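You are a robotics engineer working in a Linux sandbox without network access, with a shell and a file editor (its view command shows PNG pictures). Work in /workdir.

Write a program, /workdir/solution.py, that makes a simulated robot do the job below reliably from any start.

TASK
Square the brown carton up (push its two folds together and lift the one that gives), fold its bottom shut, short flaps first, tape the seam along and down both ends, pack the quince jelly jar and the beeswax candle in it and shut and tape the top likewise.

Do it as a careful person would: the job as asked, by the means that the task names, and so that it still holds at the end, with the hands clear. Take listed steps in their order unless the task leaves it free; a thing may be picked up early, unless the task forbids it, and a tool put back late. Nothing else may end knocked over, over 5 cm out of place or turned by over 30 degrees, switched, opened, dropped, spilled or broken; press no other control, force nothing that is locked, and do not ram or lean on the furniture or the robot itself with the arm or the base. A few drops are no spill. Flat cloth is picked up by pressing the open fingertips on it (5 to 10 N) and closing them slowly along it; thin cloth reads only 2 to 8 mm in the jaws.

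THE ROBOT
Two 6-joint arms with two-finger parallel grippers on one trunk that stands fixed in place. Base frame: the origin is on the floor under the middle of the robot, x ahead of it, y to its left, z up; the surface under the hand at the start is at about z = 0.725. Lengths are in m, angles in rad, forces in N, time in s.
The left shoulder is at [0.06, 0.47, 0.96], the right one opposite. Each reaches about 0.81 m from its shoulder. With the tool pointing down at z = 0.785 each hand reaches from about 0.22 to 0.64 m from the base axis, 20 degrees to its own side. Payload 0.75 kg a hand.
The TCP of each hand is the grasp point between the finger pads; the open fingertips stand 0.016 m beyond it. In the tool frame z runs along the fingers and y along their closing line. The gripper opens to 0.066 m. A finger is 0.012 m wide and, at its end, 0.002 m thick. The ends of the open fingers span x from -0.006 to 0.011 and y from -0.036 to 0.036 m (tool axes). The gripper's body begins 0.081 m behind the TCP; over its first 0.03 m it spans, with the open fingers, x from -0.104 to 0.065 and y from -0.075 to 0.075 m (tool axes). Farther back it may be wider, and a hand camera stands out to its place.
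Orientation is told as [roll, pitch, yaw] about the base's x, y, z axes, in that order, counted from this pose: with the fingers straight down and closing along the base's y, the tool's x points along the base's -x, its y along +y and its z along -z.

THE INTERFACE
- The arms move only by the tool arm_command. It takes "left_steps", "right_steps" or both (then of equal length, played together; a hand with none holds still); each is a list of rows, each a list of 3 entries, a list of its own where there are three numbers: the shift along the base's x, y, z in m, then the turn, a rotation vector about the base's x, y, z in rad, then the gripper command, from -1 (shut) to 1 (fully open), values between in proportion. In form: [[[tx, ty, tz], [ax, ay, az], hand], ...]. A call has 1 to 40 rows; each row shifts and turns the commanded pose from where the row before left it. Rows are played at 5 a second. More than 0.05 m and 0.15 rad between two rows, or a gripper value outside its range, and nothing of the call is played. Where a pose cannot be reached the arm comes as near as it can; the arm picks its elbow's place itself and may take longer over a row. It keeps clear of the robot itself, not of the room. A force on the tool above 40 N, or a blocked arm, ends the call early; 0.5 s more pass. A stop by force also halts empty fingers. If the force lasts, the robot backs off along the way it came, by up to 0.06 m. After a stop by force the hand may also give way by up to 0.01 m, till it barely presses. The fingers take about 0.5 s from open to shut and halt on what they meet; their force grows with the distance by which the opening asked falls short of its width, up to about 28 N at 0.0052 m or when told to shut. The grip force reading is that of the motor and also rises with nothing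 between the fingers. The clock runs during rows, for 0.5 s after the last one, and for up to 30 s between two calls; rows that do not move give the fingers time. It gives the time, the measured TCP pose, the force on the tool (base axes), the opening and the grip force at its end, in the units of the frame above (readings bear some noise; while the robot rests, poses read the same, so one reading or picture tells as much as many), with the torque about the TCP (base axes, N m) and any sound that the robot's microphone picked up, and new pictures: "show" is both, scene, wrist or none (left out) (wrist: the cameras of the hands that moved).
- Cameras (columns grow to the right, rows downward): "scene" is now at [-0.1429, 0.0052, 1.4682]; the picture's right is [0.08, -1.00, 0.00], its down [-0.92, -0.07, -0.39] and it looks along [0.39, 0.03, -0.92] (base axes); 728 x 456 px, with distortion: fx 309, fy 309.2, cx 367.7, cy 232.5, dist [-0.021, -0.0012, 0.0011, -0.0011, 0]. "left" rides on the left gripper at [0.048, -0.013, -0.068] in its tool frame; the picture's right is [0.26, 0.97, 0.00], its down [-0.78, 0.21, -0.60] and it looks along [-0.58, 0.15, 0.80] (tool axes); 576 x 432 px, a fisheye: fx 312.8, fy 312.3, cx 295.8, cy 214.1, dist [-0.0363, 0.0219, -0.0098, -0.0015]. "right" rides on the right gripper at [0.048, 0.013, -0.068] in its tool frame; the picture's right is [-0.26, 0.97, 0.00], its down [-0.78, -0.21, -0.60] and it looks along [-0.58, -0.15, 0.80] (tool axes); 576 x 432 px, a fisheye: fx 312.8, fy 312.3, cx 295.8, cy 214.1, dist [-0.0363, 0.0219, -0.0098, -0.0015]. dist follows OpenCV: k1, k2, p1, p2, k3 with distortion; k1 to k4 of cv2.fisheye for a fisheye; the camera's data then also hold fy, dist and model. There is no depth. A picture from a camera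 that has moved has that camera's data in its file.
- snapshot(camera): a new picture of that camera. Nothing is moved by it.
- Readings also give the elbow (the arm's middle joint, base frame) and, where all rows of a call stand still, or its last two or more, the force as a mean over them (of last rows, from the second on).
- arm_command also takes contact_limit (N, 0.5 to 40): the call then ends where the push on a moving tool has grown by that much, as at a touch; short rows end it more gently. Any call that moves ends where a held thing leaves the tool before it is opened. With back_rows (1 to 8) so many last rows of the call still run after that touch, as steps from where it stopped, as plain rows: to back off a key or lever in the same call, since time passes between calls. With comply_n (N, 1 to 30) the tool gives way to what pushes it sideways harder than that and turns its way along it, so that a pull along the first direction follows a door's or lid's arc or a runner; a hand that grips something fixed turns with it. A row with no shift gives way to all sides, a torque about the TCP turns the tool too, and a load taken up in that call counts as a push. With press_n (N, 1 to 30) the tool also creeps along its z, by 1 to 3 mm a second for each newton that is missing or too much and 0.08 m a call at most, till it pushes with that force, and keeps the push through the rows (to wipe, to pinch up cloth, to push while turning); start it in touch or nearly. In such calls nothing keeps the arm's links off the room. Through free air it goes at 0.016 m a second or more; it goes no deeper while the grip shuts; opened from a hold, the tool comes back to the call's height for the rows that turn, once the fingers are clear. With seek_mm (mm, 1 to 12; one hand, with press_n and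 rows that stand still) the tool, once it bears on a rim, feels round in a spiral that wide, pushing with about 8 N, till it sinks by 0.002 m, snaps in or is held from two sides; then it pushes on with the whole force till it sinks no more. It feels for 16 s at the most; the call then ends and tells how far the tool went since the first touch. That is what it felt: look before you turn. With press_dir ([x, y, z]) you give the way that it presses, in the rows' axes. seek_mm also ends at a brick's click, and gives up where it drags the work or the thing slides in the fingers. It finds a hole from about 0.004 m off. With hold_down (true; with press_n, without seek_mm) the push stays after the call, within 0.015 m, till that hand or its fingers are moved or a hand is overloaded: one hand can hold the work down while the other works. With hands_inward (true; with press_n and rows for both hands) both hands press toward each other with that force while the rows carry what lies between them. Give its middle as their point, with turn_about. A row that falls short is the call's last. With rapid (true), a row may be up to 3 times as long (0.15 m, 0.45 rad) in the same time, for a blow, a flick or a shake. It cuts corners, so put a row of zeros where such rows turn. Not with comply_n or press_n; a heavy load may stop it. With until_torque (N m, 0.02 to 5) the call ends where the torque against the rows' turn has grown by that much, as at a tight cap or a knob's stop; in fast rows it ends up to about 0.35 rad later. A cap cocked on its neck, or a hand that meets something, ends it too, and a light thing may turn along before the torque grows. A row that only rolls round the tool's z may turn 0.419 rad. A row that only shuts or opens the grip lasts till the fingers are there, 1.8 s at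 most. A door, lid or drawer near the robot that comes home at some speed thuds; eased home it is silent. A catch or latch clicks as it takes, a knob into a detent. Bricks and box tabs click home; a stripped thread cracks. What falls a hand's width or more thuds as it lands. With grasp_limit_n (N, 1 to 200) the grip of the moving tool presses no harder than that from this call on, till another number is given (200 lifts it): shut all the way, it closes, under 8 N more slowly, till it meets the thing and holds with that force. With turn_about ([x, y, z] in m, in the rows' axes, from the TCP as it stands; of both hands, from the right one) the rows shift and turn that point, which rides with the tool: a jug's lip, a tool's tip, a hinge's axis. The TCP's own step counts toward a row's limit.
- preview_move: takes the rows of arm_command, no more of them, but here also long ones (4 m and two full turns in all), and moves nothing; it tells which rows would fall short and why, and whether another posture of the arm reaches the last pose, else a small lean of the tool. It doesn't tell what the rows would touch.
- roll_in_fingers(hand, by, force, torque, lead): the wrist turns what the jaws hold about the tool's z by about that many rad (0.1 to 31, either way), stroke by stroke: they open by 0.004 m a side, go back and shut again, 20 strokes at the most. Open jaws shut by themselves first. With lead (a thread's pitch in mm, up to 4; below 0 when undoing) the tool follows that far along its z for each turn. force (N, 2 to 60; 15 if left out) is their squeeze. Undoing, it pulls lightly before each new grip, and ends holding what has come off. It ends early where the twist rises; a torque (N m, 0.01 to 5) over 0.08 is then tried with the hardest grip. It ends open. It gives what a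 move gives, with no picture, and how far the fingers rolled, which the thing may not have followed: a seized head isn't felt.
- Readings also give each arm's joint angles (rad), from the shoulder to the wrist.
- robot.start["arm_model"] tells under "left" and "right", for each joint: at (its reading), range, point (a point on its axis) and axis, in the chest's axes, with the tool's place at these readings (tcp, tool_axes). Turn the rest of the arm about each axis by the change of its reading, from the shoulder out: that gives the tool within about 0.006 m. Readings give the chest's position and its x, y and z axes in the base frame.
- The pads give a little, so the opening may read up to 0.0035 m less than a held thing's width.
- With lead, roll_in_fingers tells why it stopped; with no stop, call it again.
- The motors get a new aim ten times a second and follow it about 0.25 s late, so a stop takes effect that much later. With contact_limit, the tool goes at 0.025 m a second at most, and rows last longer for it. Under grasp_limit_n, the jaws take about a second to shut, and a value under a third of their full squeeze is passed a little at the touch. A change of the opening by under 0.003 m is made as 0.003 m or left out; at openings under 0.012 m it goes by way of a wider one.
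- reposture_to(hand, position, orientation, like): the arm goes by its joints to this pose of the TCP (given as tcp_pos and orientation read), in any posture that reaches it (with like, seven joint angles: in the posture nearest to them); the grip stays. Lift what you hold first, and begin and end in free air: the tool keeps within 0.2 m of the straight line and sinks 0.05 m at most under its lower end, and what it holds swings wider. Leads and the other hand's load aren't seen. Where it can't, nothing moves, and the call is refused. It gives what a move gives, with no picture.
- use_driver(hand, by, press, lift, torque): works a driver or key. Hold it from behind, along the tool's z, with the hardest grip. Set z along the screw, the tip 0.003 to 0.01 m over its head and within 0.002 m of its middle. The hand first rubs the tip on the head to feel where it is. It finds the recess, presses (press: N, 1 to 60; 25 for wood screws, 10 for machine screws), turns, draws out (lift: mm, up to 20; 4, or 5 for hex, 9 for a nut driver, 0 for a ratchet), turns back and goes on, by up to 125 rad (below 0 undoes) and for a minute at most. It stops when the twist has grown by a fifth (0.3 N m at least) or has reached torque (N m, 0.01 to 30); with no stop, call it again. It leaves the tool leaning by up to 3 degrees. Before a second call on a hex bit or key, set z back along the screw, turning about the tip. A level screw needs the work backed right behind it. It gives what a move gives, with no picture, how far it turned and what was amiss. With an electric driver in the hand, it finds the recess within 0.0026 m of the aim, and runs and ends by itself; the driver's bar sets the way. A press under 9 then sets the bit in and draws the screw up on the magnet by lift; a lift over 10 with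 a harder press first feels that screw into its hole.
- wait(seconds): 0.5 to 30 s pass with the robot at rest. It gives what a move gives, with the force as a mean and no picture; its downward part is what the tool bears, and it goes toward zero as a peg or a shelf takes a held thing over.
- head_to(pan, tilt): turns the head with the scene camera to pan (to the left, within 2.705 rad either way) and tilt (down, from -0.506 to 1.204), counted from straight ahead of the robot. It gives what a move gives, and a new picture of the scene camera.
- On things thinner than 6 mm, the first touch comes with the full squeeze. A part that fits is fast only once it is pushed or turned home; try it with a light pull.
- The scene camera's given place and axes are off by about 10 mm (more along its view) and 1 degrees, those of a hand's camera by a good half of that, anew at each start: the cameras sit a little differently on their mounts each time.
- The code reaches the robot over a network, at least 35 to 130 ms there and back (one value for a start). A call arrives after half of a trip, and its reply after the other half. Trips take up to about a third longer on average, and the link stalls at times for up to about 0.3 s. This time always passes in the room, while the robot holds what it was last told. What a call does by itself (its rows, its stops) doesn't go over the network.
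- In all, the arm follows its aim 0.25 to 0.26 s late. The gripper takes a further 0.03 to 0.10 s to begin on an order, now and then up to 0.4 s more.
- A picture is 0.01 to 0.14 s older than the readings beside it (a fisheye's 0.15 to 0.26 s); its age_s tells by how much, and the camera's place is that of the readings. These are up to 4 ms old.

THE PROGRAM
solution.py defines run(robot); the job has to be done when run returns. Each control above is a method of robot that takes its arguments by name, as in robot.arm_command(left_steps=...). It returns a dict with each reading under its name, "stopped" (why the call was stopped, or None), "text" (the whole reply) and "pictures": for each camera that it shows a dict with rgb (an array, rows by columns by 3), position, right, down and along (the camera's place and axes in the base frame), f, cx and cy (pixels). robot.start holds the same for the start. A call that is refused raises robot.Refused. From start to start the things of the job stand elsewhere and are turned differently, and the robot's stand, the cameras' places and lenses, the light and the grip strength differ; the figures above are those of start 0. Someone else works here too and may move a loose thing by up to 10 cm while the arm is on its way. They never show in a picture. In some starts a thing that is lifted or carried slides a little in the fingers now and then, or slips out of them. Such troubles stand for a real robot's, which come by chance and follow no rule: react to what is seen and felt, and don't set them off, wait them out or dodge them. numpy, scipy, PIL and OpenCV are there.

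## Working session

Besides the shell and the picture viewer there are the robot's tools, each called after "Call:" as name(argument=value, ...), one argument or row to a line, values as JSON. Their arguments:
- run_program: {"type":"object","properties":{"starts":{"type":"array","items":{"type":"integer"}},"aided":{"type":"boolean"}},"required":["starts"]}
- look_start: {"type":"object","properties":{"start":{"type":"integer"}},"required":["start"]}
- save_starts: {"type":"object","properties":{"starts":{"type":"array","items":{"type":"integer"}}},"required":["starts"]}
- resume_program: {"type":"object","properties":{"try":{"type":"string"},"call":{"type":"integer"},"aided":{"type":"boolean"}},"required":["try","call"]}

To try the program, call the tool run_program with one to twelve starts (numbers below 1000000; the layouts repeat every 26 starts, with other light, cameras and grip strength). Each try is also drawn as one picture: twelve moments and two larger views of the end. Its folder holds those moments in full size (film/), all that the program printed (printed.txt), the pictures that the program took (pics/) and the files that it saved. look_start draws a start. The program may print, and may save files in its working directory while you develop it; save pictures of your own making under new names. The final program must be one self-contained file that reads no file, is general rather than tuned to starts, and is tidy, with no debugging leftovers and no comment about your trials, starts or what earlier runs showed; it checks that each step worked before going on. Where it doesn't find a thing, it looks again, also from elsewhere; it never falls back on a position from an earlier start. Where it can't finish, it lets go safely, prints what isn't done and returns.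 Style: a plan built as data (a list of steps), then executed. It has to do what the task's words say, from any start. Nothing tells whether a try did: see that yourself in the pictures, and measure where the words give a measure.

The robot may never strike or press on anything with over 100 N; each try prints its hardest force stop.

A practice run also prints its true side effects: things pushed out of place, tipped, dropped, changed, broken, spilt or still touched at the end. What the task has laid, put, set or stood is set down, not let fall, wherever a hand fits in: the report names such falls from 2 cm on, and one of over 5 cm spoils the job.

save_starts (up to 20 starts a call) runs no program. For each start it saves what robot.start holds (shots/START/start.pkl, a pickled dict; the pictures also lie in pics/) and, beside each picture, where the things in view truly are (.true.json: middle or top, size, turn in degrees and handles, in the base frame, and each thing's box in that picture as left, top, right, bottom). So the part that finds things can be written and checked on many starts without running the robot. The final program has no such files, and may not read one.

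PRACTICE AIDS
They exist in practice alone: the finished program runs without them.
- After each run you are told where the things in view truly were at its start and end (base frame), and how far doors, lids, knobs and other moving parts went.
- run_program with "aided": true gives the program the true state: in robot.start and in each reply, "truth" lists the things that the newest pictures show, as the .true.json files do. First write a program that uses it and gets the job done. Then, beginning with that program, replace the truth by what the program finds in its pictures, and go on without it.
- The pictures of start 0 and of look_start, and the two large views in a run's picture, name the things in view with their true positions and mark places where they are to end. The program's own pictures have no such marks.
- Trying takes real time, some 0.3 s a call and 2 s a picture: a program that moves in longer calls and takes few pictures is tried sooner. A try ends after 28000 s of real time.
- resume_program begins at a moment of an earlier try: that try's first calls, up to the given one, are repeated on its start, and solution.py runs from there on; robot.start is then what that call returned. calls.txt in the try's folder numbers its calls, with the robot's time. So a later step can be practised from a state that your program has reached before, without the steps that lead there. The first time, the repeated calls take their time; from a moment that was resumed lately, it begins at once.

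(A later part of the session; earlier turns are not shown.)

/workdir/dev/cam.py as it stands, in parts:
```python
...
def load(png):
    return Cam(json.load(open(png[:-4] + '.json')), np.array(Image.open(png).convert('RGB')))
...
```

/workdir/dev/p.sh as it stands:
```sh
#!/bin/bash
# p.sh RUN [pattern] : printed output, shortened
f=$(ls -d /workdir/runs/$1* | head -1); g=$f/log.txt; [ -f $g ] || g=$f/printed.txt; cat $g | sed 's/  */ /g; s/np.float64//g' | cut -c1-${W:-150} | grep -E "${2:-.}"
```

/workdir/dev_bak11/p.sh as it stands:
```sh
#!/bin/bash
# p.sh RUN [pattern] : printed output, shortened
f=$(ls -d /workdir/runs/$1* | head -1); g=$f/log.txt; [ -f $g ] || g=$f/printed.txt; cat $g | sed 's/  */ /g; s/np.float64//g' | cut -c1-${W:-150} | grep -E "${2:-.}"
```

View /workdir/v/a.png

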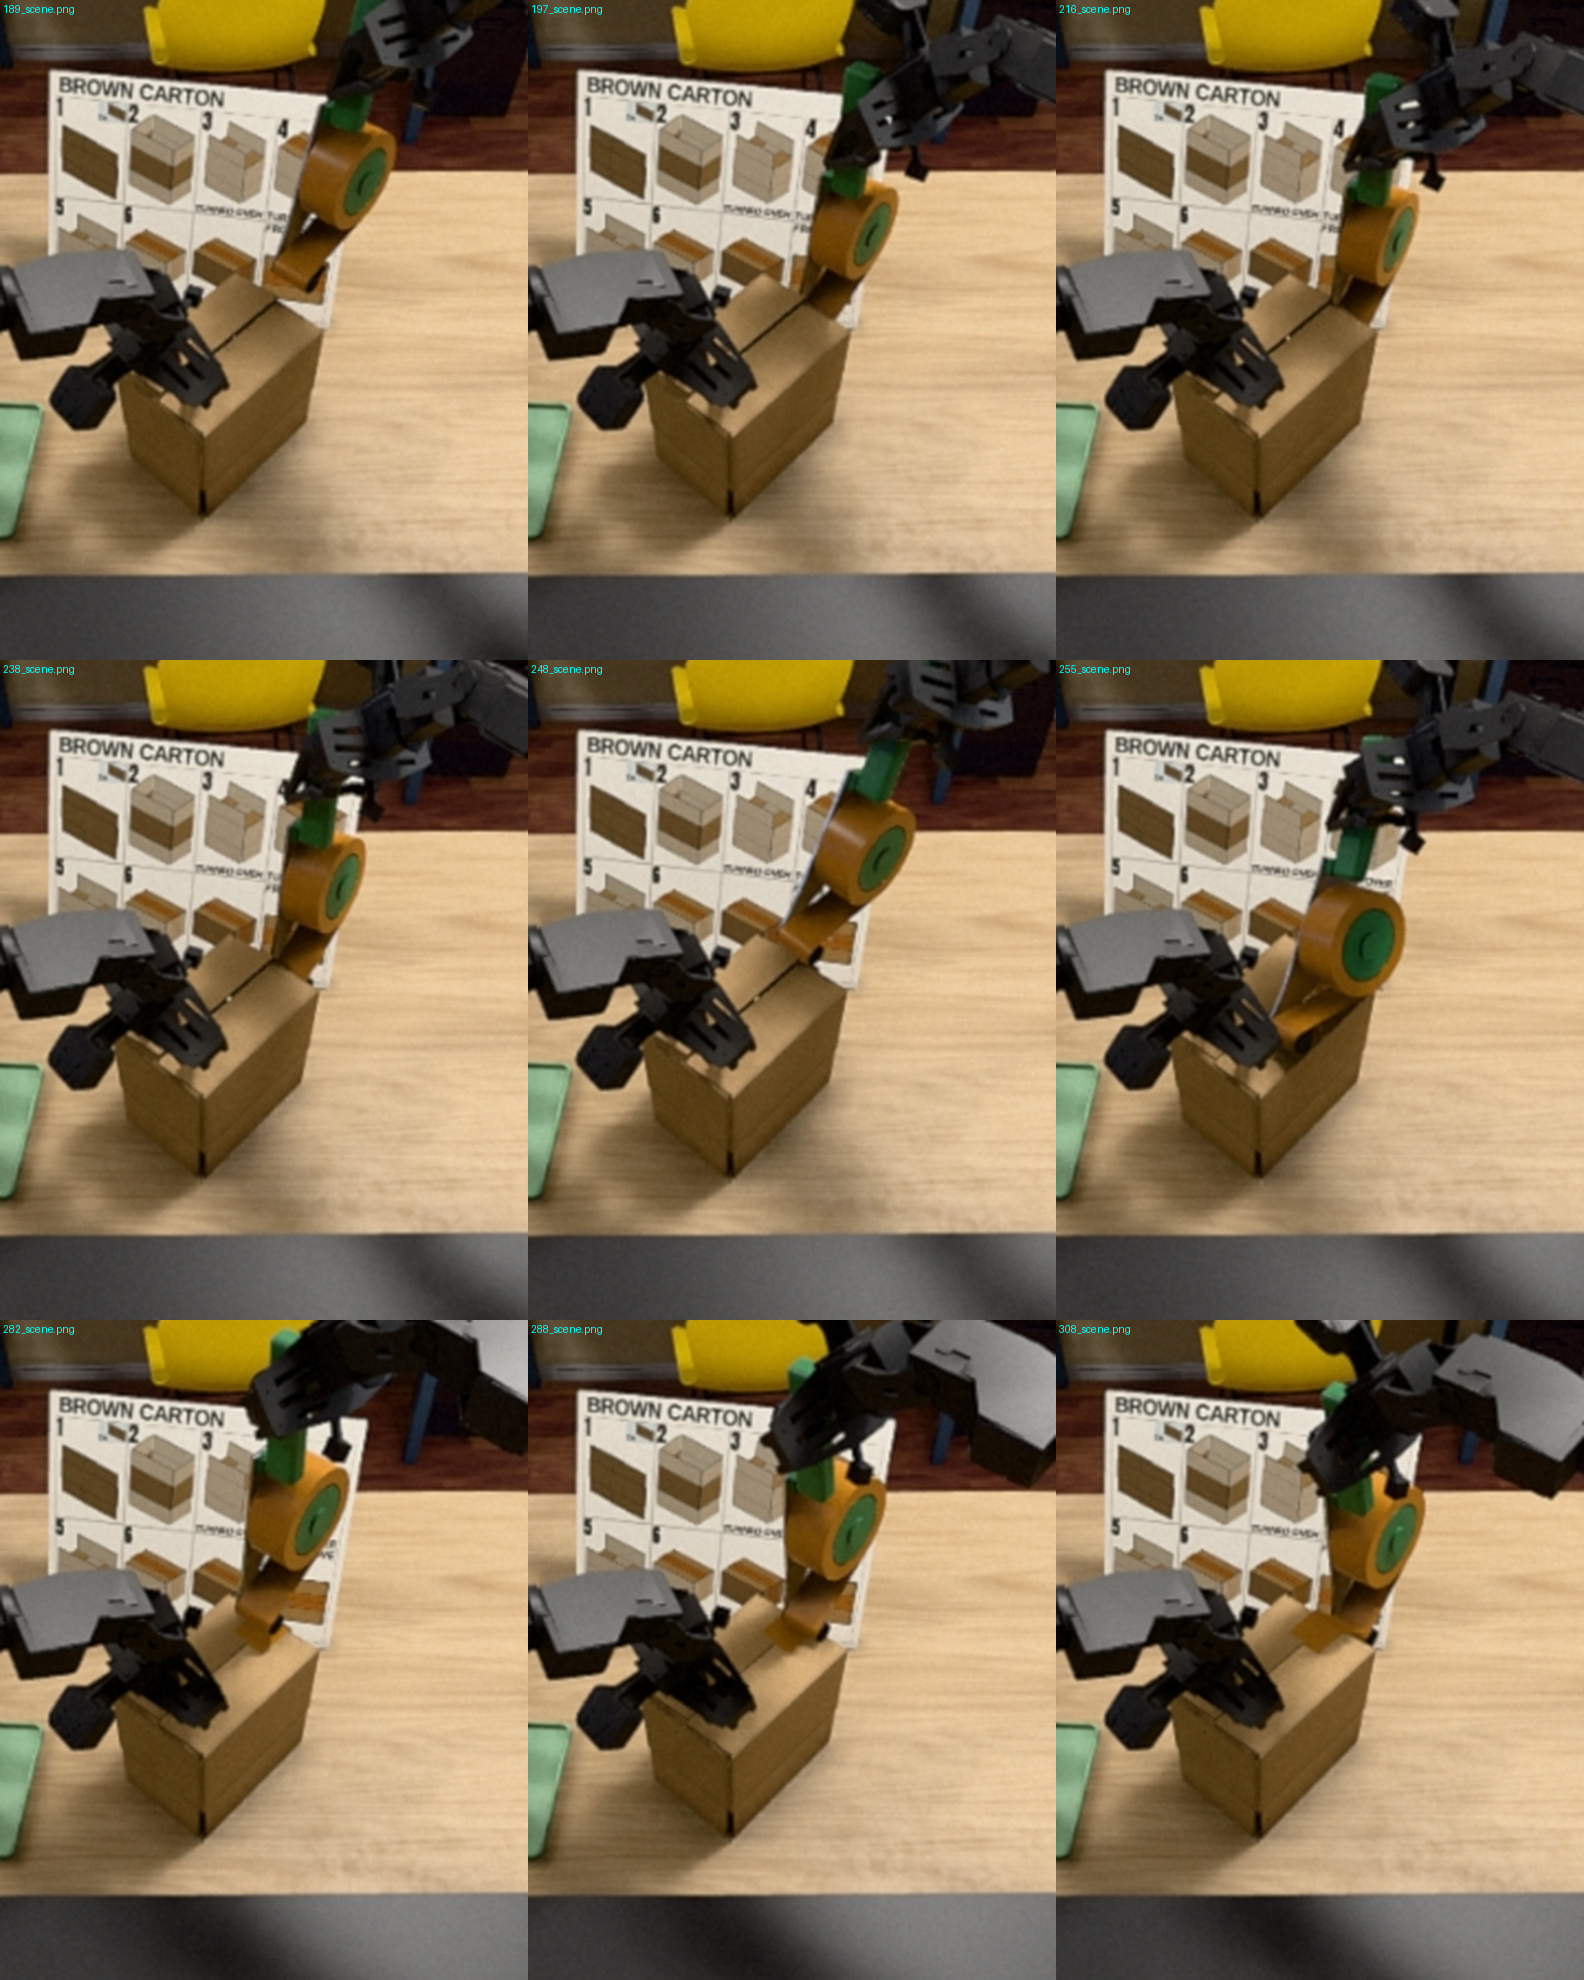

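```bash
cd /workdir/dev; cat rips.py; python3 - <<'E'
import pickle
L=pickle.load(open('../runs/087_start21/log.pkl','rb'))
for n,kw,r in L:
    if r.get('truth') and 272<r.get('clock',0)<400:
        for t in r['truth']:
            if 'gun' in t['name'] or 'tape' in t['name'] or 'roll' in t['name']: print(r['clock'],{k:v for k,v in t.items() if k not in('box','boxes')})
E
W=170 ./p.sh 087_start2 'press|rolled|harder|back|STEP|Setb' | head -120
```

```text
import pickle, sys, os
for run in sys.argv[1:]:
    if not os.path.exists(run + '/log.pkl'): continue
    log = pickle.load(open(run + '/log.pkl', 'rb')); t0 = 0
    for i, (n, kw, r) in enumerate(log):
        hd = [l for l in r.get('text', '').split('\n') if 'heard' in l]
        if hd: print(run[-10:], i, len(kw.get('right_steps', [])), r.get('clock'), r.get('right_ft_force'), r.get('right_ft_torque'), hd)
278.7 {'name': 'green tape gun', 'centre': [0.352, -0.285, 0.754], 'size': [0.307, 0.125, 0.058], 'yaw': -17.0, 'tilt': 0, 'foot_top_z': [0.725, 0.783], 'handles': [[0.257, -0.274, 0.754]]}
280.5 {'name': 'green tape gun', 'centre': [0.352, -0.285, 0.754], 'size': [0.307, 0.125, 0.058], 'yaw': -17.0, 'tilt': 0, 'foot_top_z': [0.725, 0.783], 'handles': [[0.257, -0.274, 0.754]]}
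281.4 {'name': 'green tape gun', 'centre': [0.352, -0.285, 0.754], 'size': [0.307, 0.125, 0.058], 'yaw': -17.0, 'tilt': 0, 'foot_top_z': [0.725, 0.783], 'handles': [[0.257, -0.274, 0.754]]}
282.8 {'name': 'green tape gun', 'centre': [0.352, -0.285, 0.754], 'size': [0.307, 0.125, 0.058], 'yaw': -17.0, 'tilt': 0, 'foot_top_z': [0.725, 0.783], 'handles': [[0.257, -0.274, 0.754]]}
283.6 {'name': 'green tape gun', 'centre': [0.352, -0.285, 0.754], 'size': [0.307, 0.125, 0.058], 'yaw': -17.0, 'tilt': 0, 'foot_top_z': [0.725, 0.783], 'handles': [[0.257, -0.274, 0.754]]}
287.7 {'name': 'green tape gun', 'centre': [0.351, -0.287, 0.754], 'size': [0.307, 0.125, 0.058], 'yaw': -15.0, 'tilt': 0, 'foot_top_z': [0.725, 0.783], 'handles': [[0.257, -0.279, 0.754]]}
291.5 {'name': 'green tape gun', 'centre': [0.406, -0.302, 0.838], 'size': [0.307, 0.125, 0.058], 'yaw': -17.0, 'tilt': 42, 'foot_top_z': [0.707, 0.969], 'handles': [[0.336, -0.298, 0.902]]}
293.1 {'name': 'green tape gun', 'centre': [0.405, -0.302, 0.838], 'size': [0.307, 0.125, 0.058], 'yaw': -18.0, 'tilt': 43, 'foot_top_z': [0.707, 0.97], 'handles': [[0.336, -0.298, 0.903]]}
298.0 {'name': 'green tape gun', 'centre': [0.447, -0.366, 0.917], 'size': [0.307, 0.125, 0.058], 'yaw': 135.0, 'tilt': 92, 'foot_top_z': [0.759, 1.076], 'handles': [[0.435, -0.368, 1.012]]}
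300.6 {'name': 'green tape gun', 'centre': [0.519, -0.258, 1.038], 'size': [0.307, 0.125, 0.058], 'yaw': 121.0, 'tilt': 92, 'foot_top_z': [0.877, 1.199], 'handles': [[0.512, -0.257, 1.133]]}
302.1 {'name': 'green tape gun', 'centre': [0.519, -0.259, 1.038], 'size': [0.307, 0.125, 0.058], 'yaw': 121.0, 'tilt': 92, 'foot_top_z': [0.877, 1.198], 'handles': [[0.512, -0.257, 1.133]]}
303.7 {'name': 'green tape gun', 'centre': [0.573, -0.199, 1.063], 'size': [0.307, 0.125, 0.058], 'yaw': 140.0, 'tilt': 89, 'foot_top_z': [0.902, 1.224], 'handles': [[0.571, -0.196, 1.158]]}
304.9 {'name': 'green tape gun', 'centre': [0.574, -0.199, 1.064], 'size': [0.307, 0.125, 0.058], 'yaw': 139.0, 'tilt': 89, 'foot_top_z': [0.903, 1.225], 'handles': [[0.572, -0.196, 1.159]]}
306.1 {'name': 'green tape gun', 'centre': [0.57, -0.171, 1.042], 'size': [0.307, 0.125, 0.058], 'yaw': 147.0, 'tilt': 88, 'foot_top_z': [0.879, 1.204], 'handles': [[0.571, -0.167, 1.137]]}
307.0 {'name': 'green tape gun', 'centre': [0.572, -0.169, 1.034], 'size': [0.307, 0.125, 0.058], 'yaw': 143.0, 'tilt': 89, 'foot_top_z': [0.871, 1.196], 'handles': [[0.572, -0.166, 1.129]]}
307.8 {'name': 'green tape gun', 'centre': [0.568, -0.171, 1.048], 'size': [0.307, 0.125, 0.058], 'yaw': 137.0, 'tilt': 90, 'foot_top_z': [0.886, 1.209], 'handles': [[0.567, -0.169, 1.143]]}
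310.0 {'name': 'green tape gun', 'centre': [0.565, -0.171, 0.98], 'size': [0.307, 0.125, 0.058], 'yaw': 146.0, 'tilt': 89, 'foot_top_z': [0.818, 1.142], 'handles': [[0.565, -0.168, 1.075]]}
310.8 {'name': 'green tape gun', 'centre': [0.564, -0.17, 0.981], 'size': [0.307, 0.125, 0.058], 'yaw': 145.0, 'tilt': 89, 'foot_top_z': [0.819, 1.143], 'handles': [[0.564, -0.167, 1.076]]}
311.6 {'name': 'green tape gun', 'centre': [0.566, -0.17, 0.982], 'size': [0.307, 0.125, 0.058], 'yaw': 142.0, 'tilt': 89, 'foot_top_z': [0.82, 1.143], 'handles': [[0.566, -0.167, 1.077]]}
312.4 {'name': 'green tape gun', 'centre': [0.566, -0.17, 0.983], 'size': [0.307, 0.125, 0.058], 'yaw': 141.0, 'tilt': 89, 'foot_top_z': [0.821, 1.144], 'handles': [[0.565, -0.167, 1.078]]}
314.1 {'name': 'green tape gun', 'centre': [0.551, -0.153, 0.989], 'size': [0.307, 0.125, 0.058], 'yaw': 148.0, 'tilt': 89, 'foot_top_z': [0.831, 1.146], 'handles': [[0.543, -0.144, 1.083]]}
315.1 {'name': 'green tape gun', 'centre': [0.549, -0.153, 0.989], 'size': [0.307, 0.125, 0.058], 'yaw': 148.0, 'tilt': 90, 'foot_top_z': [0.833, 1.146], 'handles': [[0.54, -0.144, 1.083]]}
316.1 {'name': 'green tape gun', 'centre': [0.546, -0.151, 0.99], 'size': [0.307, 0.125, 0.058], 'yaw': 179.0, 'tilt': 89, 'foot_top_z': [0.835, 1.146], 'handles': [[0.535, -0.14, 1.084]]}
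318.7 {'name': 'green tape gun', 'centre': [0.551, -0.158, 0.999], 'size': [0.307, 0.125, 0.058], 'yaw': 168.0, 'tilt': 88, 'foot_top_z': [0.839, 1.158], 'handles': [[0.546, -0.15, 1.093]]}
319.9 {'name': 'green tape gun', 'centre': [0.552, -0.159, 1.005], 'size': [0.307, 0.125, 0.058], 'yaw': 168.0, 'tilt': 88, 'foot_top_z': [0.845, 1.165], 'handles': [[0.548, -0.151, 1.099]]}
320.9 {'name': 'green tape gun', 'centre': [0.552, -0.158, 1.007], 'size': [0.307, 0.125, 0.058], 'yaw': 169.0, 'tilt': 87, 'foot_top_z': [0.848, 1.167], 'handles': [[0.548, -0.15, 1.102]]}
321.9 {'name': 'green tape gun', 'centre': [0.55, -0.153, 1.009], 'size': [0.307, 0.125, 0.058], 'yaw': -165.0, 'tilt': 86, 'foot_top_z': [0.85, 1.168], 'handles': [[0.544, -0.142, 1.103]]}
323.0 {'name': 'green tape gun', 'centre': [0.548, -0.15, 1.01], 'size': [0.307, 0.125, 0.058], 'yaw': -151.0, 'tilt': 85, 'foot_top_z': [0.851, 1.168], 'handles': [[0.542, -0.137, 1.103]]}
324.2 {'name': 'green tape gun', 'centre': [0.548, -0.15, 1.017], 'size': [0.307, 0.125, 0.058], 'yaw': -150.0, 'tilt': 85, 'foot_top_z': [0.858, 1.176], 'handles': [[0.541, -0.136, 1.111]]}
325.4 {'name': 'green tape gun', 'centre': [0.548, -0.149, 1.024], 'size': [0.307, 0.125, 0.058], 'yaw': -151.0, 'tilt': 85, 'foot_top_z': [0.865, 1.182], 'handles': [[0.542, -0.136, 1.118]]}
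327.9 {'name': 'green tape gun', 'centre': [0.568, -0.177, 1.031], 'size': [0.307, 0.125, 0.058], 'yaw': 140.0, 'tilt': 90, 'foot_top_z': [0.869, 1.194], 'handles': [[0.567, -0.177, 1.126]]}
328.9 {'name': 'green tape gun', 'centre': [0.569, -0.178, 1.047], 'size': [0.307, 0.125, 0.058], 'yaw': 140.0, 'tilt': 90, 'foot_top_z': [0.884, 1.21], 'handles': [[0.569, -0.178, 1.142]]}
329.7 {'name': 'green tape gun', 'centre': [0.565, -0.173, 1.059], 'size': [0.307, 0.125, 0.058], 'yaw': 139.0, 'tilt': 90, 'foot_top_z': [0.896, 1.221], 'handles': [[0.565, -0.174, 1.154]]}
330.5 {'name': 'green tape gun', 'centre': [0.565, -0.172, 1.048], 'size': [0.307, 0.125, 0.058], 'yaw': 141.0, 'tilt': 90, 'foot_top_z': [0.885, 1.211], 'handles': [[0.565, -0.172, 1.143]]}
332.7 {'name': 'green tape gun', 'centre': [0.565, -0.171, 0.975], 'size': [0.307, 0.125, 0.058], 'yaw': 139.0, 'tilt': 90, 'foot_top_z': [0.813, 1.137], 'handles': [[0.564, -0.171, 1.07]]}
333.5 {'name': 'green tape gun', 'centre': [0.563, -0.17, 0.976], 'size': [0.307, 0.125, 0.058], 'yaw': 142.0, 'tilt': 90, 'foot_top_z': [0.813, 1.138], 'handles': [[0.562, -0.169, 1.071]]}
334.4 {'name': 'green tape gun', 'centre': [0.565, -0.168, 0.98], 'size': [0.307, 0.125, 0.058], 'yaw': 138.0, 'tilt': 90, 'foot_top_z': [0.818, 1.143], 'handles': [[0.564, -0.168, 1.076]]}
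336.2 {'name': 'green tape gun', 'centre': [0.553, -0.153, 0.979], 'size': [0.307, 0.125, 0.058], 'yaw': 147.0, 'tilt': 90, 'foot_top_z': [0.82, 1.137], 'handles': [[0.546, -0.147, 1.073]]}
337.2 {'name': 'green tape gun', 'centre': [0.55, -0.151, 0.98], 'size': [0.307, 0.125, 0.058], 'yaw': 168.0, 'tilt': 89, 'foot_top_z': [0.823, 1.137], 'handles': [[0.541, -0.141, 1.074]]}
338.2 {'name': 'green tape gun', 'centre': [0.546, -0.148, 0.981], 'size': [0.307, 0.125, 0.058], 'yaw': -146.0, 'tilt': 87, 'foot_top_z': [0.825, 1.136], 'handles': [[0.535, -0.136, 1.074]]}
340.8 {'name': 'green tape gun', 'centre': [0.553, -0.155, 0.979], 'size': [0.307, 0.125, 0.058], 'yaw': 145.0, 'tilt': 90, 'foot_top_z': [0.82, 1.138], 'handles': [[0.547, -0.15, 1.074]]}
342.0 {'name': 'green tape gun', 'centre': [0.555, -0.155, 0.987], 'size': [0.307, 0.125, 0.058], 'yaw': 144.0, 'tilt': 90, 'foot_top_z': [0.828, 1.147], 'handles': [[0.549, -0.15, 1.082]]}
343.0 {'name': 'green tape gun', 'centre': [0.555, -0.155, 0.988], 'size': [0.307, 0.125, 0.058], 'yaw': 144.0, 'tilt': 90, 'foot_top_z': [0.829, 1.147], 'handles': [[0.549, -0.15, 1.083]]}
344.0 {'name': 'green tape gun', 'centre': [0.554, -0.153, 0.989], 'size': [0.307, 0.125, 0.058], 'yaw': 147.0, 'tilt': 90, 'foot_top_z': [0.83, 1.148], 'handles': [[0.548, -0.147, 1.084]]}
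345.2 {'name': 'green tape gun', 'centre': [0.554, -0.152, 0.996], 'size': [0.307, 0.125, 0.058], 'yaw': 150.0, 'tilt': 89, 'foot_top_z': [0.837, 1.154], 'handles': [[0.547, -0.145, 1.091]]}
346.5 {'name': 'green tape gun', 'centre': [0.554, -0.152, 1.003], 'size': [0.307, 0.125, 0.058], 'yaw': 151.0, 'tilt': 89, 'foot_top_z': [0.844, 1.162], 'handles': [[0.548, -0.145, 1.098]]}
347.7 {'name': 'green tape gun', 'centre': [0.555, -0.151, 1.012], 'size': [0.307, 0.125, 0.058], 'yaw': 150.0, 'tilt': 89, 'foot_top_z': [0.854, 1.171], 'handles': [[0.548, -0.144, 1.107]]}
348.9 {'name': 'green tape gun', 'centre': [0.554, -0.151, 1.019], 'size': [0.307, 0.125, 0.058], 'yaw': 152.0, 'tilt': 89, 'foot_top_z': [0.86, 1.177], 'handles': [[0.548, -0.144, 1.113]]}
349.9 {'name': 'green tape gun', 'centre': [0.555, -0.151, 1.025], 'size': [0.307, 0.125, 0.058], 'yaw': 151.0, 'tilt': 89, 'foot_top_z': [0.866, 1.183], 'handles': [[0.548, -0.144, 1.119]]}
352.3 {'name': 'green tape gun', 'centre': [0.561, -0.166, 1.031], 'size': [0.307, 0.125, 0.058], 'yaw': 129.0, 'tilt': 91, 'foot_top_z': [0.865, 1.196], 'handles': [[0.567, -0.175, 1.125]]}
353.3 {'name': 'green tape gun', 'centre': [0.562, -0.167, 1.046], 'size': [0.307, 0.125, 0.058], 'yaw': 129.0, 'tilt': 91, 'foot_top_z': [0.881, 1.212], 'handles': [[0.568, -0.176, 1.141]]}
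354.1 {'name': 'green tape gun', 'centre': [0.563, -0.156, 1.053], 'size': [0.307, 0.125, 0.058], 'yaw': 128.0, 'tilt': 91, 'foot_top_z': [0.888, 1.219], 'handles': [[0.569, -0.165, 1.148]]}
355.0 {'name': 'green tape gun', 'centre': [0.564, -0.157, 1.049], 'size': [0.307, 0.125, 0.058], 'yaw': 129.0, 'tilt': 91, 'foot_top_z': [0.883, 1.215], 'handles': [[0.57, -0.166, 1.143]]}
356.7 {'name': 'green tape gun', 'centre': [0.566, -0.166, 1.004], 'size': [0.307, 0.125, 0.058], 'yaw': 147.0, 'tilt': 88, 'foot_top_z': [0.839, 1.169], 'handles': [[0.573, -0.166, 1.099]]}
357.6 {'name': 'green tape gun', 'centre': [0.565, -0.168, 0.998], 'size': [0.307, 0.125, 0.058], 'yaw': 149.0, 'tilt': 87, 'foot_top_z': [0.833, 1.164], 'handles': [[0.572, -0.167, 1.093]]}
358.4 {'name': 'green tape gun', 'centre': [0.564, -0.168, 0.997], 'size': [0.307, 0.125, 0.058], 'yaw': 151.0, 'tilt': 86, 'foot_top_z': [0.831, 1.162], 'handles': [[0.573, -0.168, 1.091]]}
359.2 {'name': 'green tape gun', 'centre': [0.567, -0.166, 1.001], 'size': [0.307, 0.125, 0.058], 'yaw': 148.0, 'tilt': 87, 'foot_top_z': [0.836, 1.166], 'handles': [[0.574, -0.166, 1.096]]}
361.5 {'name': 'green tape gun', 'centre': [0.559, -0.151, 0.995], 'size': [0.307, 0.125, 0.058], 'yaw': 161.0, 'tilt': 87, 'foot_top_z': [0.834, 1.156], 'handles': [[0.557, -0.143, 1.09]]}
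362.5 {'name': 'green tape gun', 'centre': [0.554, -0.148, 0.995], 'size': [0.307, 0.125, 0.058], 'yaw': -173.0, 'tilt': 86, 'foot_top_z': [0.836, 1.155], 'handles': [[0.551, -0.136, 1.09]]}
363.5 {'name': 'green tape gun', 'centre': [0.553, -0.147, 0.996], 'size': [0.307, 0.125, 0.058], 'yaw': -167.0, 'tilt': 86, 'foot_top_z': [0.837, 1.155], 'handles': [[0.548, -0.134, 1.09]]}
365.5 {'name': 'green tape gun', 'centre': [0.559, -0.147, 0.993], 'size': [0.307, 0.125, 0.058], 'yaw': 149.0, 'tilt': 89, 'foot_top_z': [0.834, 1.152], 'handles': [[0.553, -0.141, 1.088]]}
366.7 {'name': 'green tape gun', 'centre': [0.559, -0.146, 1.003], 'size': [0.307, 0.125, 0.058], 'yaw': 146.0, 'tilt': 90, 'foot_top_z': [0.844, 1.161], 'handles': [[0.553, -0.141, 1.097]]}
367.9 {'name': 'green tape gun', 'centre': [0.56, -0.147, 1.011], 'size': [0.307, 0.125, 0.058], 'yaw': 145.0, 'tilt': 90, 'foot_top_z': [0.852, 1.169], 'handles': [[0.554, -0.141, 1.105]]}
369.1 {'name': 'green tape gun', 'centre': [0.56, -0.147, 1.017], 'size': [0.307, 0.125, 0.058], 'yaw': 146.0, 'tilt': 89, 'foot_top_z': [0.858, 1.176], 'handles': [[0.554, -0.141, 1.112]]}
370.1 {'name': 'green tape gun', 'centre': [0.561, -0.147, 1.024], 'size': [0.307, 0.125, 0.058], 'yaw': 143.0, 'tilt': 90, 'foot_top_z': [0.865, 1.183], 'handles': [[0.555, -0.141, 1.119]]}
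372.2 {'name': 'green tape gun', 'centre': [0.569, -0.161, 1.025], 'size': [0.307, 0.125, 0.058], 'yaw': 126.0, 'tilt': 92, 'foot_top_z': [0.859, 1.19], 'handles': [[0.572, -0.169, 1.119]]}
373.2 {'name': 'green tape gun', 'centre': [0.561, -0.149, 1.046], 'size': [0.307, 0.125, 0.058], 'yaw': 126.0, 'tilt': 92, 'foot_top_z': [0.88, 1.212], 'handles': [[0.568, -0.162, 1.14]]}
374.2 {'name': 'green tape gun', 'centre': [0.551, -0.159, 1.043], 'size': [0.307, 0.125, 0.058], 'yaw': 128.0, 'tilt': 92, 'foot_top_z': [0.876, 1.209], 'handles': [[0.558, -0.171, 1.137]]}
375.0 {'name': 'green tape gun', 'centre': [0.548, -0.163, 1.045], 'size': [0.307, 0.125, 0.058], 'yaw': 128.0, 'tilt': 92, 'foot_top_z': [0.879, 1.211], 'handles': [[0.556, -0.174, 1.139]]}
377.2 {'name': 'green tape gun', 'centre': [0.53, -0.16, 1.008], 'size': [0.307, 0.125, 0.058], 'yaw': 139.0, 'tilt': 81, 'foot_top_z': [0.841, 1.176], 'handles': [[0.557, -0.176, 1.098]]}
378.5 {'name': 'green tape gun', 'centre': [0.519, -0.162, 1.003], 'size': [0.307, 0.125, 0.058], 'yaw': 149.0, 'tilt': 72, 'foot_top_z': [0.838, 1.168], 'handles': [[0.558, -0.175, 1.088]]}
379.3 {'name': 'green tape gun', 'centre': [0.514, -0.163, 1.001], 'size': [0.307, 0.125, 0.058], 'yaw': 153.0, 'tilt': 69, 'foot_top_z': [0.838, 1.164], 'handles': [[0.558, -0.174, 1.085]]}
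381.1 {'name': 'green tape gun', 'centre': [0.477, -0.121, 0.999], 'size': [0.307, 0.125, 0.058], 'yaw': 159.0, 'tilt': 69, 'foot_top_z': [0.836, 1.162], 'handles': [[0.523, -0.128, 1.082]]}
382.1 {'name': 'green tape gun', 'centre': [0.472, -0.117, 0.998], 'size': [0.307, 0.125, 0.058], 'yaw': 159.0, 'tilt': 70, 'foot_top_z': [0.835, 1.162], 'handles': [[0.518, -0.124, 1.082]]}
383.2 {'name': 'green tape gun', 'centre': [0.466, -0.113, 0.999], 'size': [0.307, 0.125, 0.058], 'yaw': 159.0, 'tilt': 70, 'foot_top_z': [0.836, 1.163], 'handles': [[0.511, -0.119, 1.083]]}
386.1 {'name': 'green tape gun', 'centre': [0.452, -0.099, 1.006], 'size': [0.307, 0.125, 0.058], 'yaw': 160.0, 'tilt': 74, 'foot_top_z': [0.84, 1.172], 'handles': [[0.49, -0.103, 1.093]]}
388.6 {'name': 'green tape gun', 'centre': [0.461, -0.096, 1.018], 'size': [0.307, 0.125, 0.058], 'yaw': 159.0, 'tilt': 82, 'foot_top_z': [0.85, 1.186], 'handles': [[0.484, -0.098, 1.11]]}
389.8 {'name': 'green tape gun', 'centre': [0.465, -0.096, 1.021], 'size': [0.307, 0.125, 0.058], 'yaw': 158.0, 'tilt': 84, 'foot_top_z': [0.853, 1.189], 'handles': [[0.484, -0.099, 1.114]]}
390.8 {'name': 'green tape gun', 'centre': [0.472, -0.091, 1.023], 'size': [0.307, 0.125, 0.058], 'yaw': 138.0, 'tilt': 91, 'foot_top_z': [0.857, 1.189], 'handles': [[0.482, -0.101, 1.117]]}
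392.8 {'name': 'green tape gun', 'centre': [0.517, -0.142, 1.031], 'size': [0.307, 0.125, 0.058], 'yaw': 137.0, 'tilt': 90, 'foot_top_z': [0.867, 1.195], 'handles': [[0.521, -0.146, 1.126]]}
394.0 {'name': 'green tape gun', 'centre': [0.525, -0.144, 1.052], 'size': [0.307, 0.125, 0.058], 'yaw': 124.0, 'tilt': 93, 'foot_top_z': [0.887, 1.216], 'handles': [[0.523, -0.149, 1.147]]}
395.4 {'name': 'green tape gun', 'centre': [0.573, -0.157, 1.05], 'size': [0.307, 0.125, 0.058], 'yaw': 125.0, 'tilt': 93, 'foot_top_z': [0.885, 1.214], 'handles': [[0.572, -0.162, 1.144]]}
396.2 {'name': 'green tape gun', 'centre': [0.572, -0.154, 1.055], 'size': [0.307, 0.125, 0.058], 'yaw': 123.0, 'tilt': 93, 'foot_top_z': [0.889, 1.22], 'handles': [[0.572, -0.162, 1.15]]}
398.4 {'name': 'green tape gun', 'centre': [0.571, -0.16, 0.992], 'size': [0.307, 0.125, 0.058], 'yaw': 142.0, 'tilt': 89, 'foot_top_z': [0.829, 1.156], 'handles': [[0.573, -0.16, 1.087]]}
399.3 {'name': 'green tape gun', 'centre': [0.57, -0.16, 0.991], 'size': [0.307, 0.125, 0.058], 'yaw': 144.0, 'tilt': 89, 'foot_top_z': [0.827, 1.155], 'handles': [[0.574, -0.16, 1.086]]}
==== STEP 0 begin t 1.1
==== STEP 1 square t 14.9
pressed l t 58.0 p [0.449 0.149 0.734] e [ 0. 1. -1.] [ 0. -0. -0.] F [-1.6, 7.1, 2.5] op 0.0
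pressed r t 58.0 p [ 0.432 -0.163 0.756] e [-1. -1. -0.] [-0. 0. 0.] F [-2.3, -7.8, 0.4] op 0.0661
rolled l t 68.5 p [0.443 0.152 0.738] e [-6. -5. -2.] [-0. 1. -2.] F [-0.5, 3.8, -0.1] op 0.0
rolled r t 68.5 p [ 0.441 -0.094 0.868] e [ 5. -3. 0.] [-0. -0. -0.] F [-1.3, -7.8, 6.7] op 0.0661
==== STEP 2 stand t 94.8
==== STEP 3 fold_short t 133.0
==== STEP 4 fold_long t 166.8
==== STEP 5 hold_shut t 209.7
==== STEP 6 take_gun t 226.8
==== STEP 7 tape_far_end t 260.5
press -100 -4 -41 F -7 -3 op 0.0221 r
press -100 -3 -41 F -8 -3 op 0.0221 r
press -99 -2 -41 F -8 -3 op 0.0221 r
rolled -116 -3 -4 F -3 -6 op 0.0224 rrr
press -96 3 10 F 0 -1 op 0.0221 rrrr
press -96 3 9 F -1 2 op 0.0218 rrrr
rolled -40 5 10 F -0 2 op 0.0218 rrrrrrr
==== STEP 8 tape_seam t 304.1
press -48 6 7 F -0 -3 op 0.0218 rrrrrrr
press -49 4 7 F 0 2 op 0.0216 rrrrrrr
rolled 66 3 9 F -2 1 op 0.0216 rrrrrrrrrrrrrr
==== STEP 9 tape_near_end t 342.9
press 56 -0 12 F 1 1 op 0.0216 rrrrrrrrrrrrrrr
rolled 102 2 11 F -3 -1 op 0.0216 rrrrrrrrrrrrrrrrrr
press 91 -1 0 F 6 -4 op 0.0221 rrrrrrrrrrrrrrrrrr
press 85 -1 1 F 6 -4 op 0.0221 rrrrrrrrrrrrrrrrrr
press 81 -1 1 F 7 -4 op 0.0221 rrrrrrrrrrrrrrrrrr
back 71 -2 13 F -1 -3 op 0.0221 rrrrrrrrrrrrrrrrrr
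harder 9
rolled 44 1 -16 F 0 4 op 0.0218 rrrrrrrrrrrrrrrrrrr
press 66 -3 16 F 4 -3 op 0.0216 rrrrrrrrrrrrrrrrrrr
press 55 -2 15 F 4 -3 op 0.0216 rrrrrrrrrrrrrrrrrrr
press 48 -0 16 F 3 -4 op 0.0216 rrrrrrrrrrrrrrrrrrr
harder 11
rolled 12 -3 -5 F 0 6 op 0.0221 rrrrrrrrrrrrrrrrrrrrr
==== STEP 10 return_gun t 433.0
==== STEP 11 check_tape t 466.6
Setback (check the tape of the bottom): the strip of tape seems to have a gap
==== STEP 5 hold_shut t 471.6
==== STEP 6 take_gun t 491.1
==== STEP 7 tape_far_end t 523.5
press -103 -4 -40 F -8 -4 op 0.0221 rrrrrrrrrrrrrrrrrrrrrrs
press -99 -4 -39 F -9 -3 op 0.0221 rrrrrrrrrrrrrrrrrrrrrrs
press -97 -2 -39 F -10 -3 op 0.0224 rrrrrrrrrrrrrrrrrrrrrrs
harder 9
harder 11
rolled -93 -3 -2 F -6 -8 op 0.0235 rrrrrrrrrrrrrrrrrrrrrrsrr
press -112 -1 -54 F -11 -3 op 0.0227 rrrrrrrrrrrrrrrrrrrrrrsrrs
press -111 -1 -54 F -11 -3 op 0.0227 rrrrrrrrrrrrrrrrrrrrrrsrrs
rolled -116 -16 -8 F -7 -5 op 0.0238 rrrrrrrrrrrrrrrrrrrrrrsrrsrrr
press -94 3 11 F -3 2 op 0.0218 rrrrrrrrrrrrrrrrrrrrrrsrrsrrrr
rolled -43 4 10 F -2 2 op 0.0218 rrrrrrrrrrrrrrrrrrrrrrsrrsrrrrrrr
==== STEP 8 tape_seam t 588.1
press -46 4 8 F -0 2 op 0.0216 rrrrrrrrrrrrrrrrrrrrrrsrrsrrrrrrr
press -47 3 8 F -1 2 op 0.0216 rrrrrrrrrrrrrrrrrrrrrrsrrsrrrrrrr
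rolled 72 7 12 F -0 -1 op 0.0216 rrrrrrrrrrrrrrrrrrrrrrsrrsrrrrrrrrrrrrrr
==== STEP 9 tape_near_end t 627.7
press 56 -1 13 F 1 4 op 0.0216 rrrrrrrrrrrrrrrrrrrrrrsrrsrrrrrrrrrrrrrrsr
rolled 99 2 6 F -2 1 op 0.0216 rrrrrrrrrrrrrrrrrrrrrrsrrsrrrrrrrrrrrrrrsrrrr
press 103 -1 1 F 7 -5 op 0.0224 rrrrrrrrrrrrrrrrrrrrrrsrrsrrrrrrrrrrrrrrsrrrrr
press 102 -2 0 F 8 -4 op 0.0224 rrrrrrrrrrrrrrrrrrrrrrsrrsrrrrrrrrrrrrrrsrrrrr
press 93 -1 -0 F 7 -5 op 0.0224 rrrrrrrrrrrrrrrrrrrrrrsrrsrrrrrrrrrrrrrrsrrrrr
back 102 -1 -1 F 5 -2 op 0.0224 rrrrrrrrrrrrrrrrrrrrrrsrrsrrrrrrrrrrrrrrsrrrrrr
rolled 101 -1 -43 F 6 -2 op 0.0224 rrrrrrrrrrrrrrrrrrrrrrsrrsrrrrrrrrrrrrrrsrrrrrrrr
==== STEP 10 return_gun t 689.5
==== STEP 11 check_tape t 723.0
==== STEP 12 straighten t 725.5
==== STEP 13 lay_down t 762.1
==== STEP 14 stand t 799.4
==== STEP 15 pack t 861.3
==== STEP 16 pack t 898.8
==== STEP 17 fold_short t 944.6
==== STEP 18 fold_long t 978.2
==== STEP 19 hold_shut t 1023.5
==== STEP 20 take_gun t 1043.1
==== STEP 21 tape_far_end t 1076.0
press -99 -2 -45 F -7 -4 op 0.0224 rrrrrrrrrrrrrrrrrrrrrrsrrsrrrrrrrrrrrrrrsrrrrrrrrsr
press -99 -0 -44 F -7 -3 op 0.0221 rrrrrrrrrrrrrrrrrrrrrrsrrsrrrrrrrrrrrrrrsrrrrrrrrsr
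press -99 1 -44 F -8 -4 op 0.0221 rrrrrrrrrrrrrrrrrrrrrrsrrsrrrrrrrrrrrrrrsrrrrrrrrsr
rolled -114 -4 5 F -8 -2 op 0.0224 rrrrrrrrrrrrrrrrrrrrrrsrrsrrrrrrrrrrrrrrsrrrrrrrrsrrrr
press -97 2 11 F -0 3 op 0.0221 rrrrrrrrrrrrrrrrrrrrrrsrrsrrrrrrrrrrrrrrsrrrrrrrrsrrrr
rolled -41 4 10 F -1 2 op 0.0221 rrrrrrrrrrrrrrrrrrrrrrsrrsrrrrrrrrrrrrrrsrrrrrrrrsrrrrrrr
==== STEP 22 tape_seam t 1119.5
press -49 3 9 F -0 3 op 0.0218 rrrrrrrrrrrrrrrrrrrrrrsrrsrrrrrrrrrrrrrrsrrrrrrrrsrrrrrrrrr
press -49 1 9 F -1 4 op 0.0218 rrrrrrrrrrrrrrrrrrrrrrsrrsrrrrrrrrrrrrrrsrrrrrrrrsrrrrrrrrr
harder 9
rolled 66 2 11 F -2 4 op 0.0218 rrrrrrrrrrrrrrrrrrrrrrsrrsrrrrrrrrrrrrrrsrrrrrrrrsrrrrrrrrrrrrrrrr
==== STEP 23 tape_near_end t 1159.2
press 56 1 14 F -1 2 op 0.0216 rrrrrrrrrrrrrrrrrrrrrrsrrsrrrrrrrrrrrrrrsrrrrrrrrsrrrrrrrrrrrrrrrrsr
rolled 102 1 14 F -3 0 op 0.0216 rrrrrrrrrrrrrrrrrrrrrrsrrsrrrrrrrrrrrrrrsrrrrrrrrsrrrrrrrrrrrrrrrrsrrrr
press 103 0 -5 F 6 -4 op 0.0221 rrrrrrrrrrrrrrrrrrrrrrsrrsrrrrrrrrrrrrrrsrrrrrrrrsrrrrrrrrrrrrrrrrsrrrrr
press 101 0 -5 F 8 -4 op 0.0221 rrrrrrrrrrrrrrrrrrrrrrsrrsrrrrrrrrrrrrrrsrrrrrrrrsrrrrrrrrrrrrrrrrsrrrrr
press 98 -0 -6 F 8 -5 op 0.0224 rrrrrrrrrrrrrrrrrrrrrrsrrsrrrrrrrrrrrrrrsrrrrrrrrsrrrrrrrrrrrrrrrrsrrrrr
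back 110 -1 -13 F 8 -6 op 0.0227 rrrrrrrrrrrrrrrrrrrrrrsrrsrrrrrrrrrrrrrrsrrrrrrrrsrrrrrrrrrrrrrrrrsrrrrr
rolled 109 0 -44 F 6 -2 op 0.0227 rrrrrrrrrrrrrrrrrrrrrrsrrsrrrrrrrrrrrrrrsrrrrrrrrsrrrrrrrrrrrrrrrrsrrrrr
press 61 0 15 F 3 -5 op 0.0216 rrrrrrrrrrrrrrrrrrrrrrsrrsrrrrrrrrrrrrrrsrrrrrrrrsrrrrrrrrrrrrrrrrsrrrrrrs
press 51 1 17 F 3 -4 op 0.0216 rrrrrrrrrrrrrrrrrrrrrrsrrsrrrrrrrrrrrrrrsrrrrrrrrsrrrrrrrrrrrrrrrrsrrrrrrs
press 43 1 17 F 2 -6 op 0.0216 rrrrrrrrrrrrrrrrrrrrrrsrrsrrrrrrrrrrrrrrsrrrrrrrrsrrrrrrrrrrrrrrrrsrrrrrrs
rolled 21 -3 -13 F 1 3 op 0.021 rrrrrrrrrrrrrrrrrrrrrrsrrsrrrrrrrrrrrrrrsrrrrrrrrsrrrrrrrrrrrrrrrrsrrrrrrsrr
==== STEP 24 return_gun t 1243.1
==== STEP 25 check_tape t 1277.2
==== STEP 26 end t 1279.6
```

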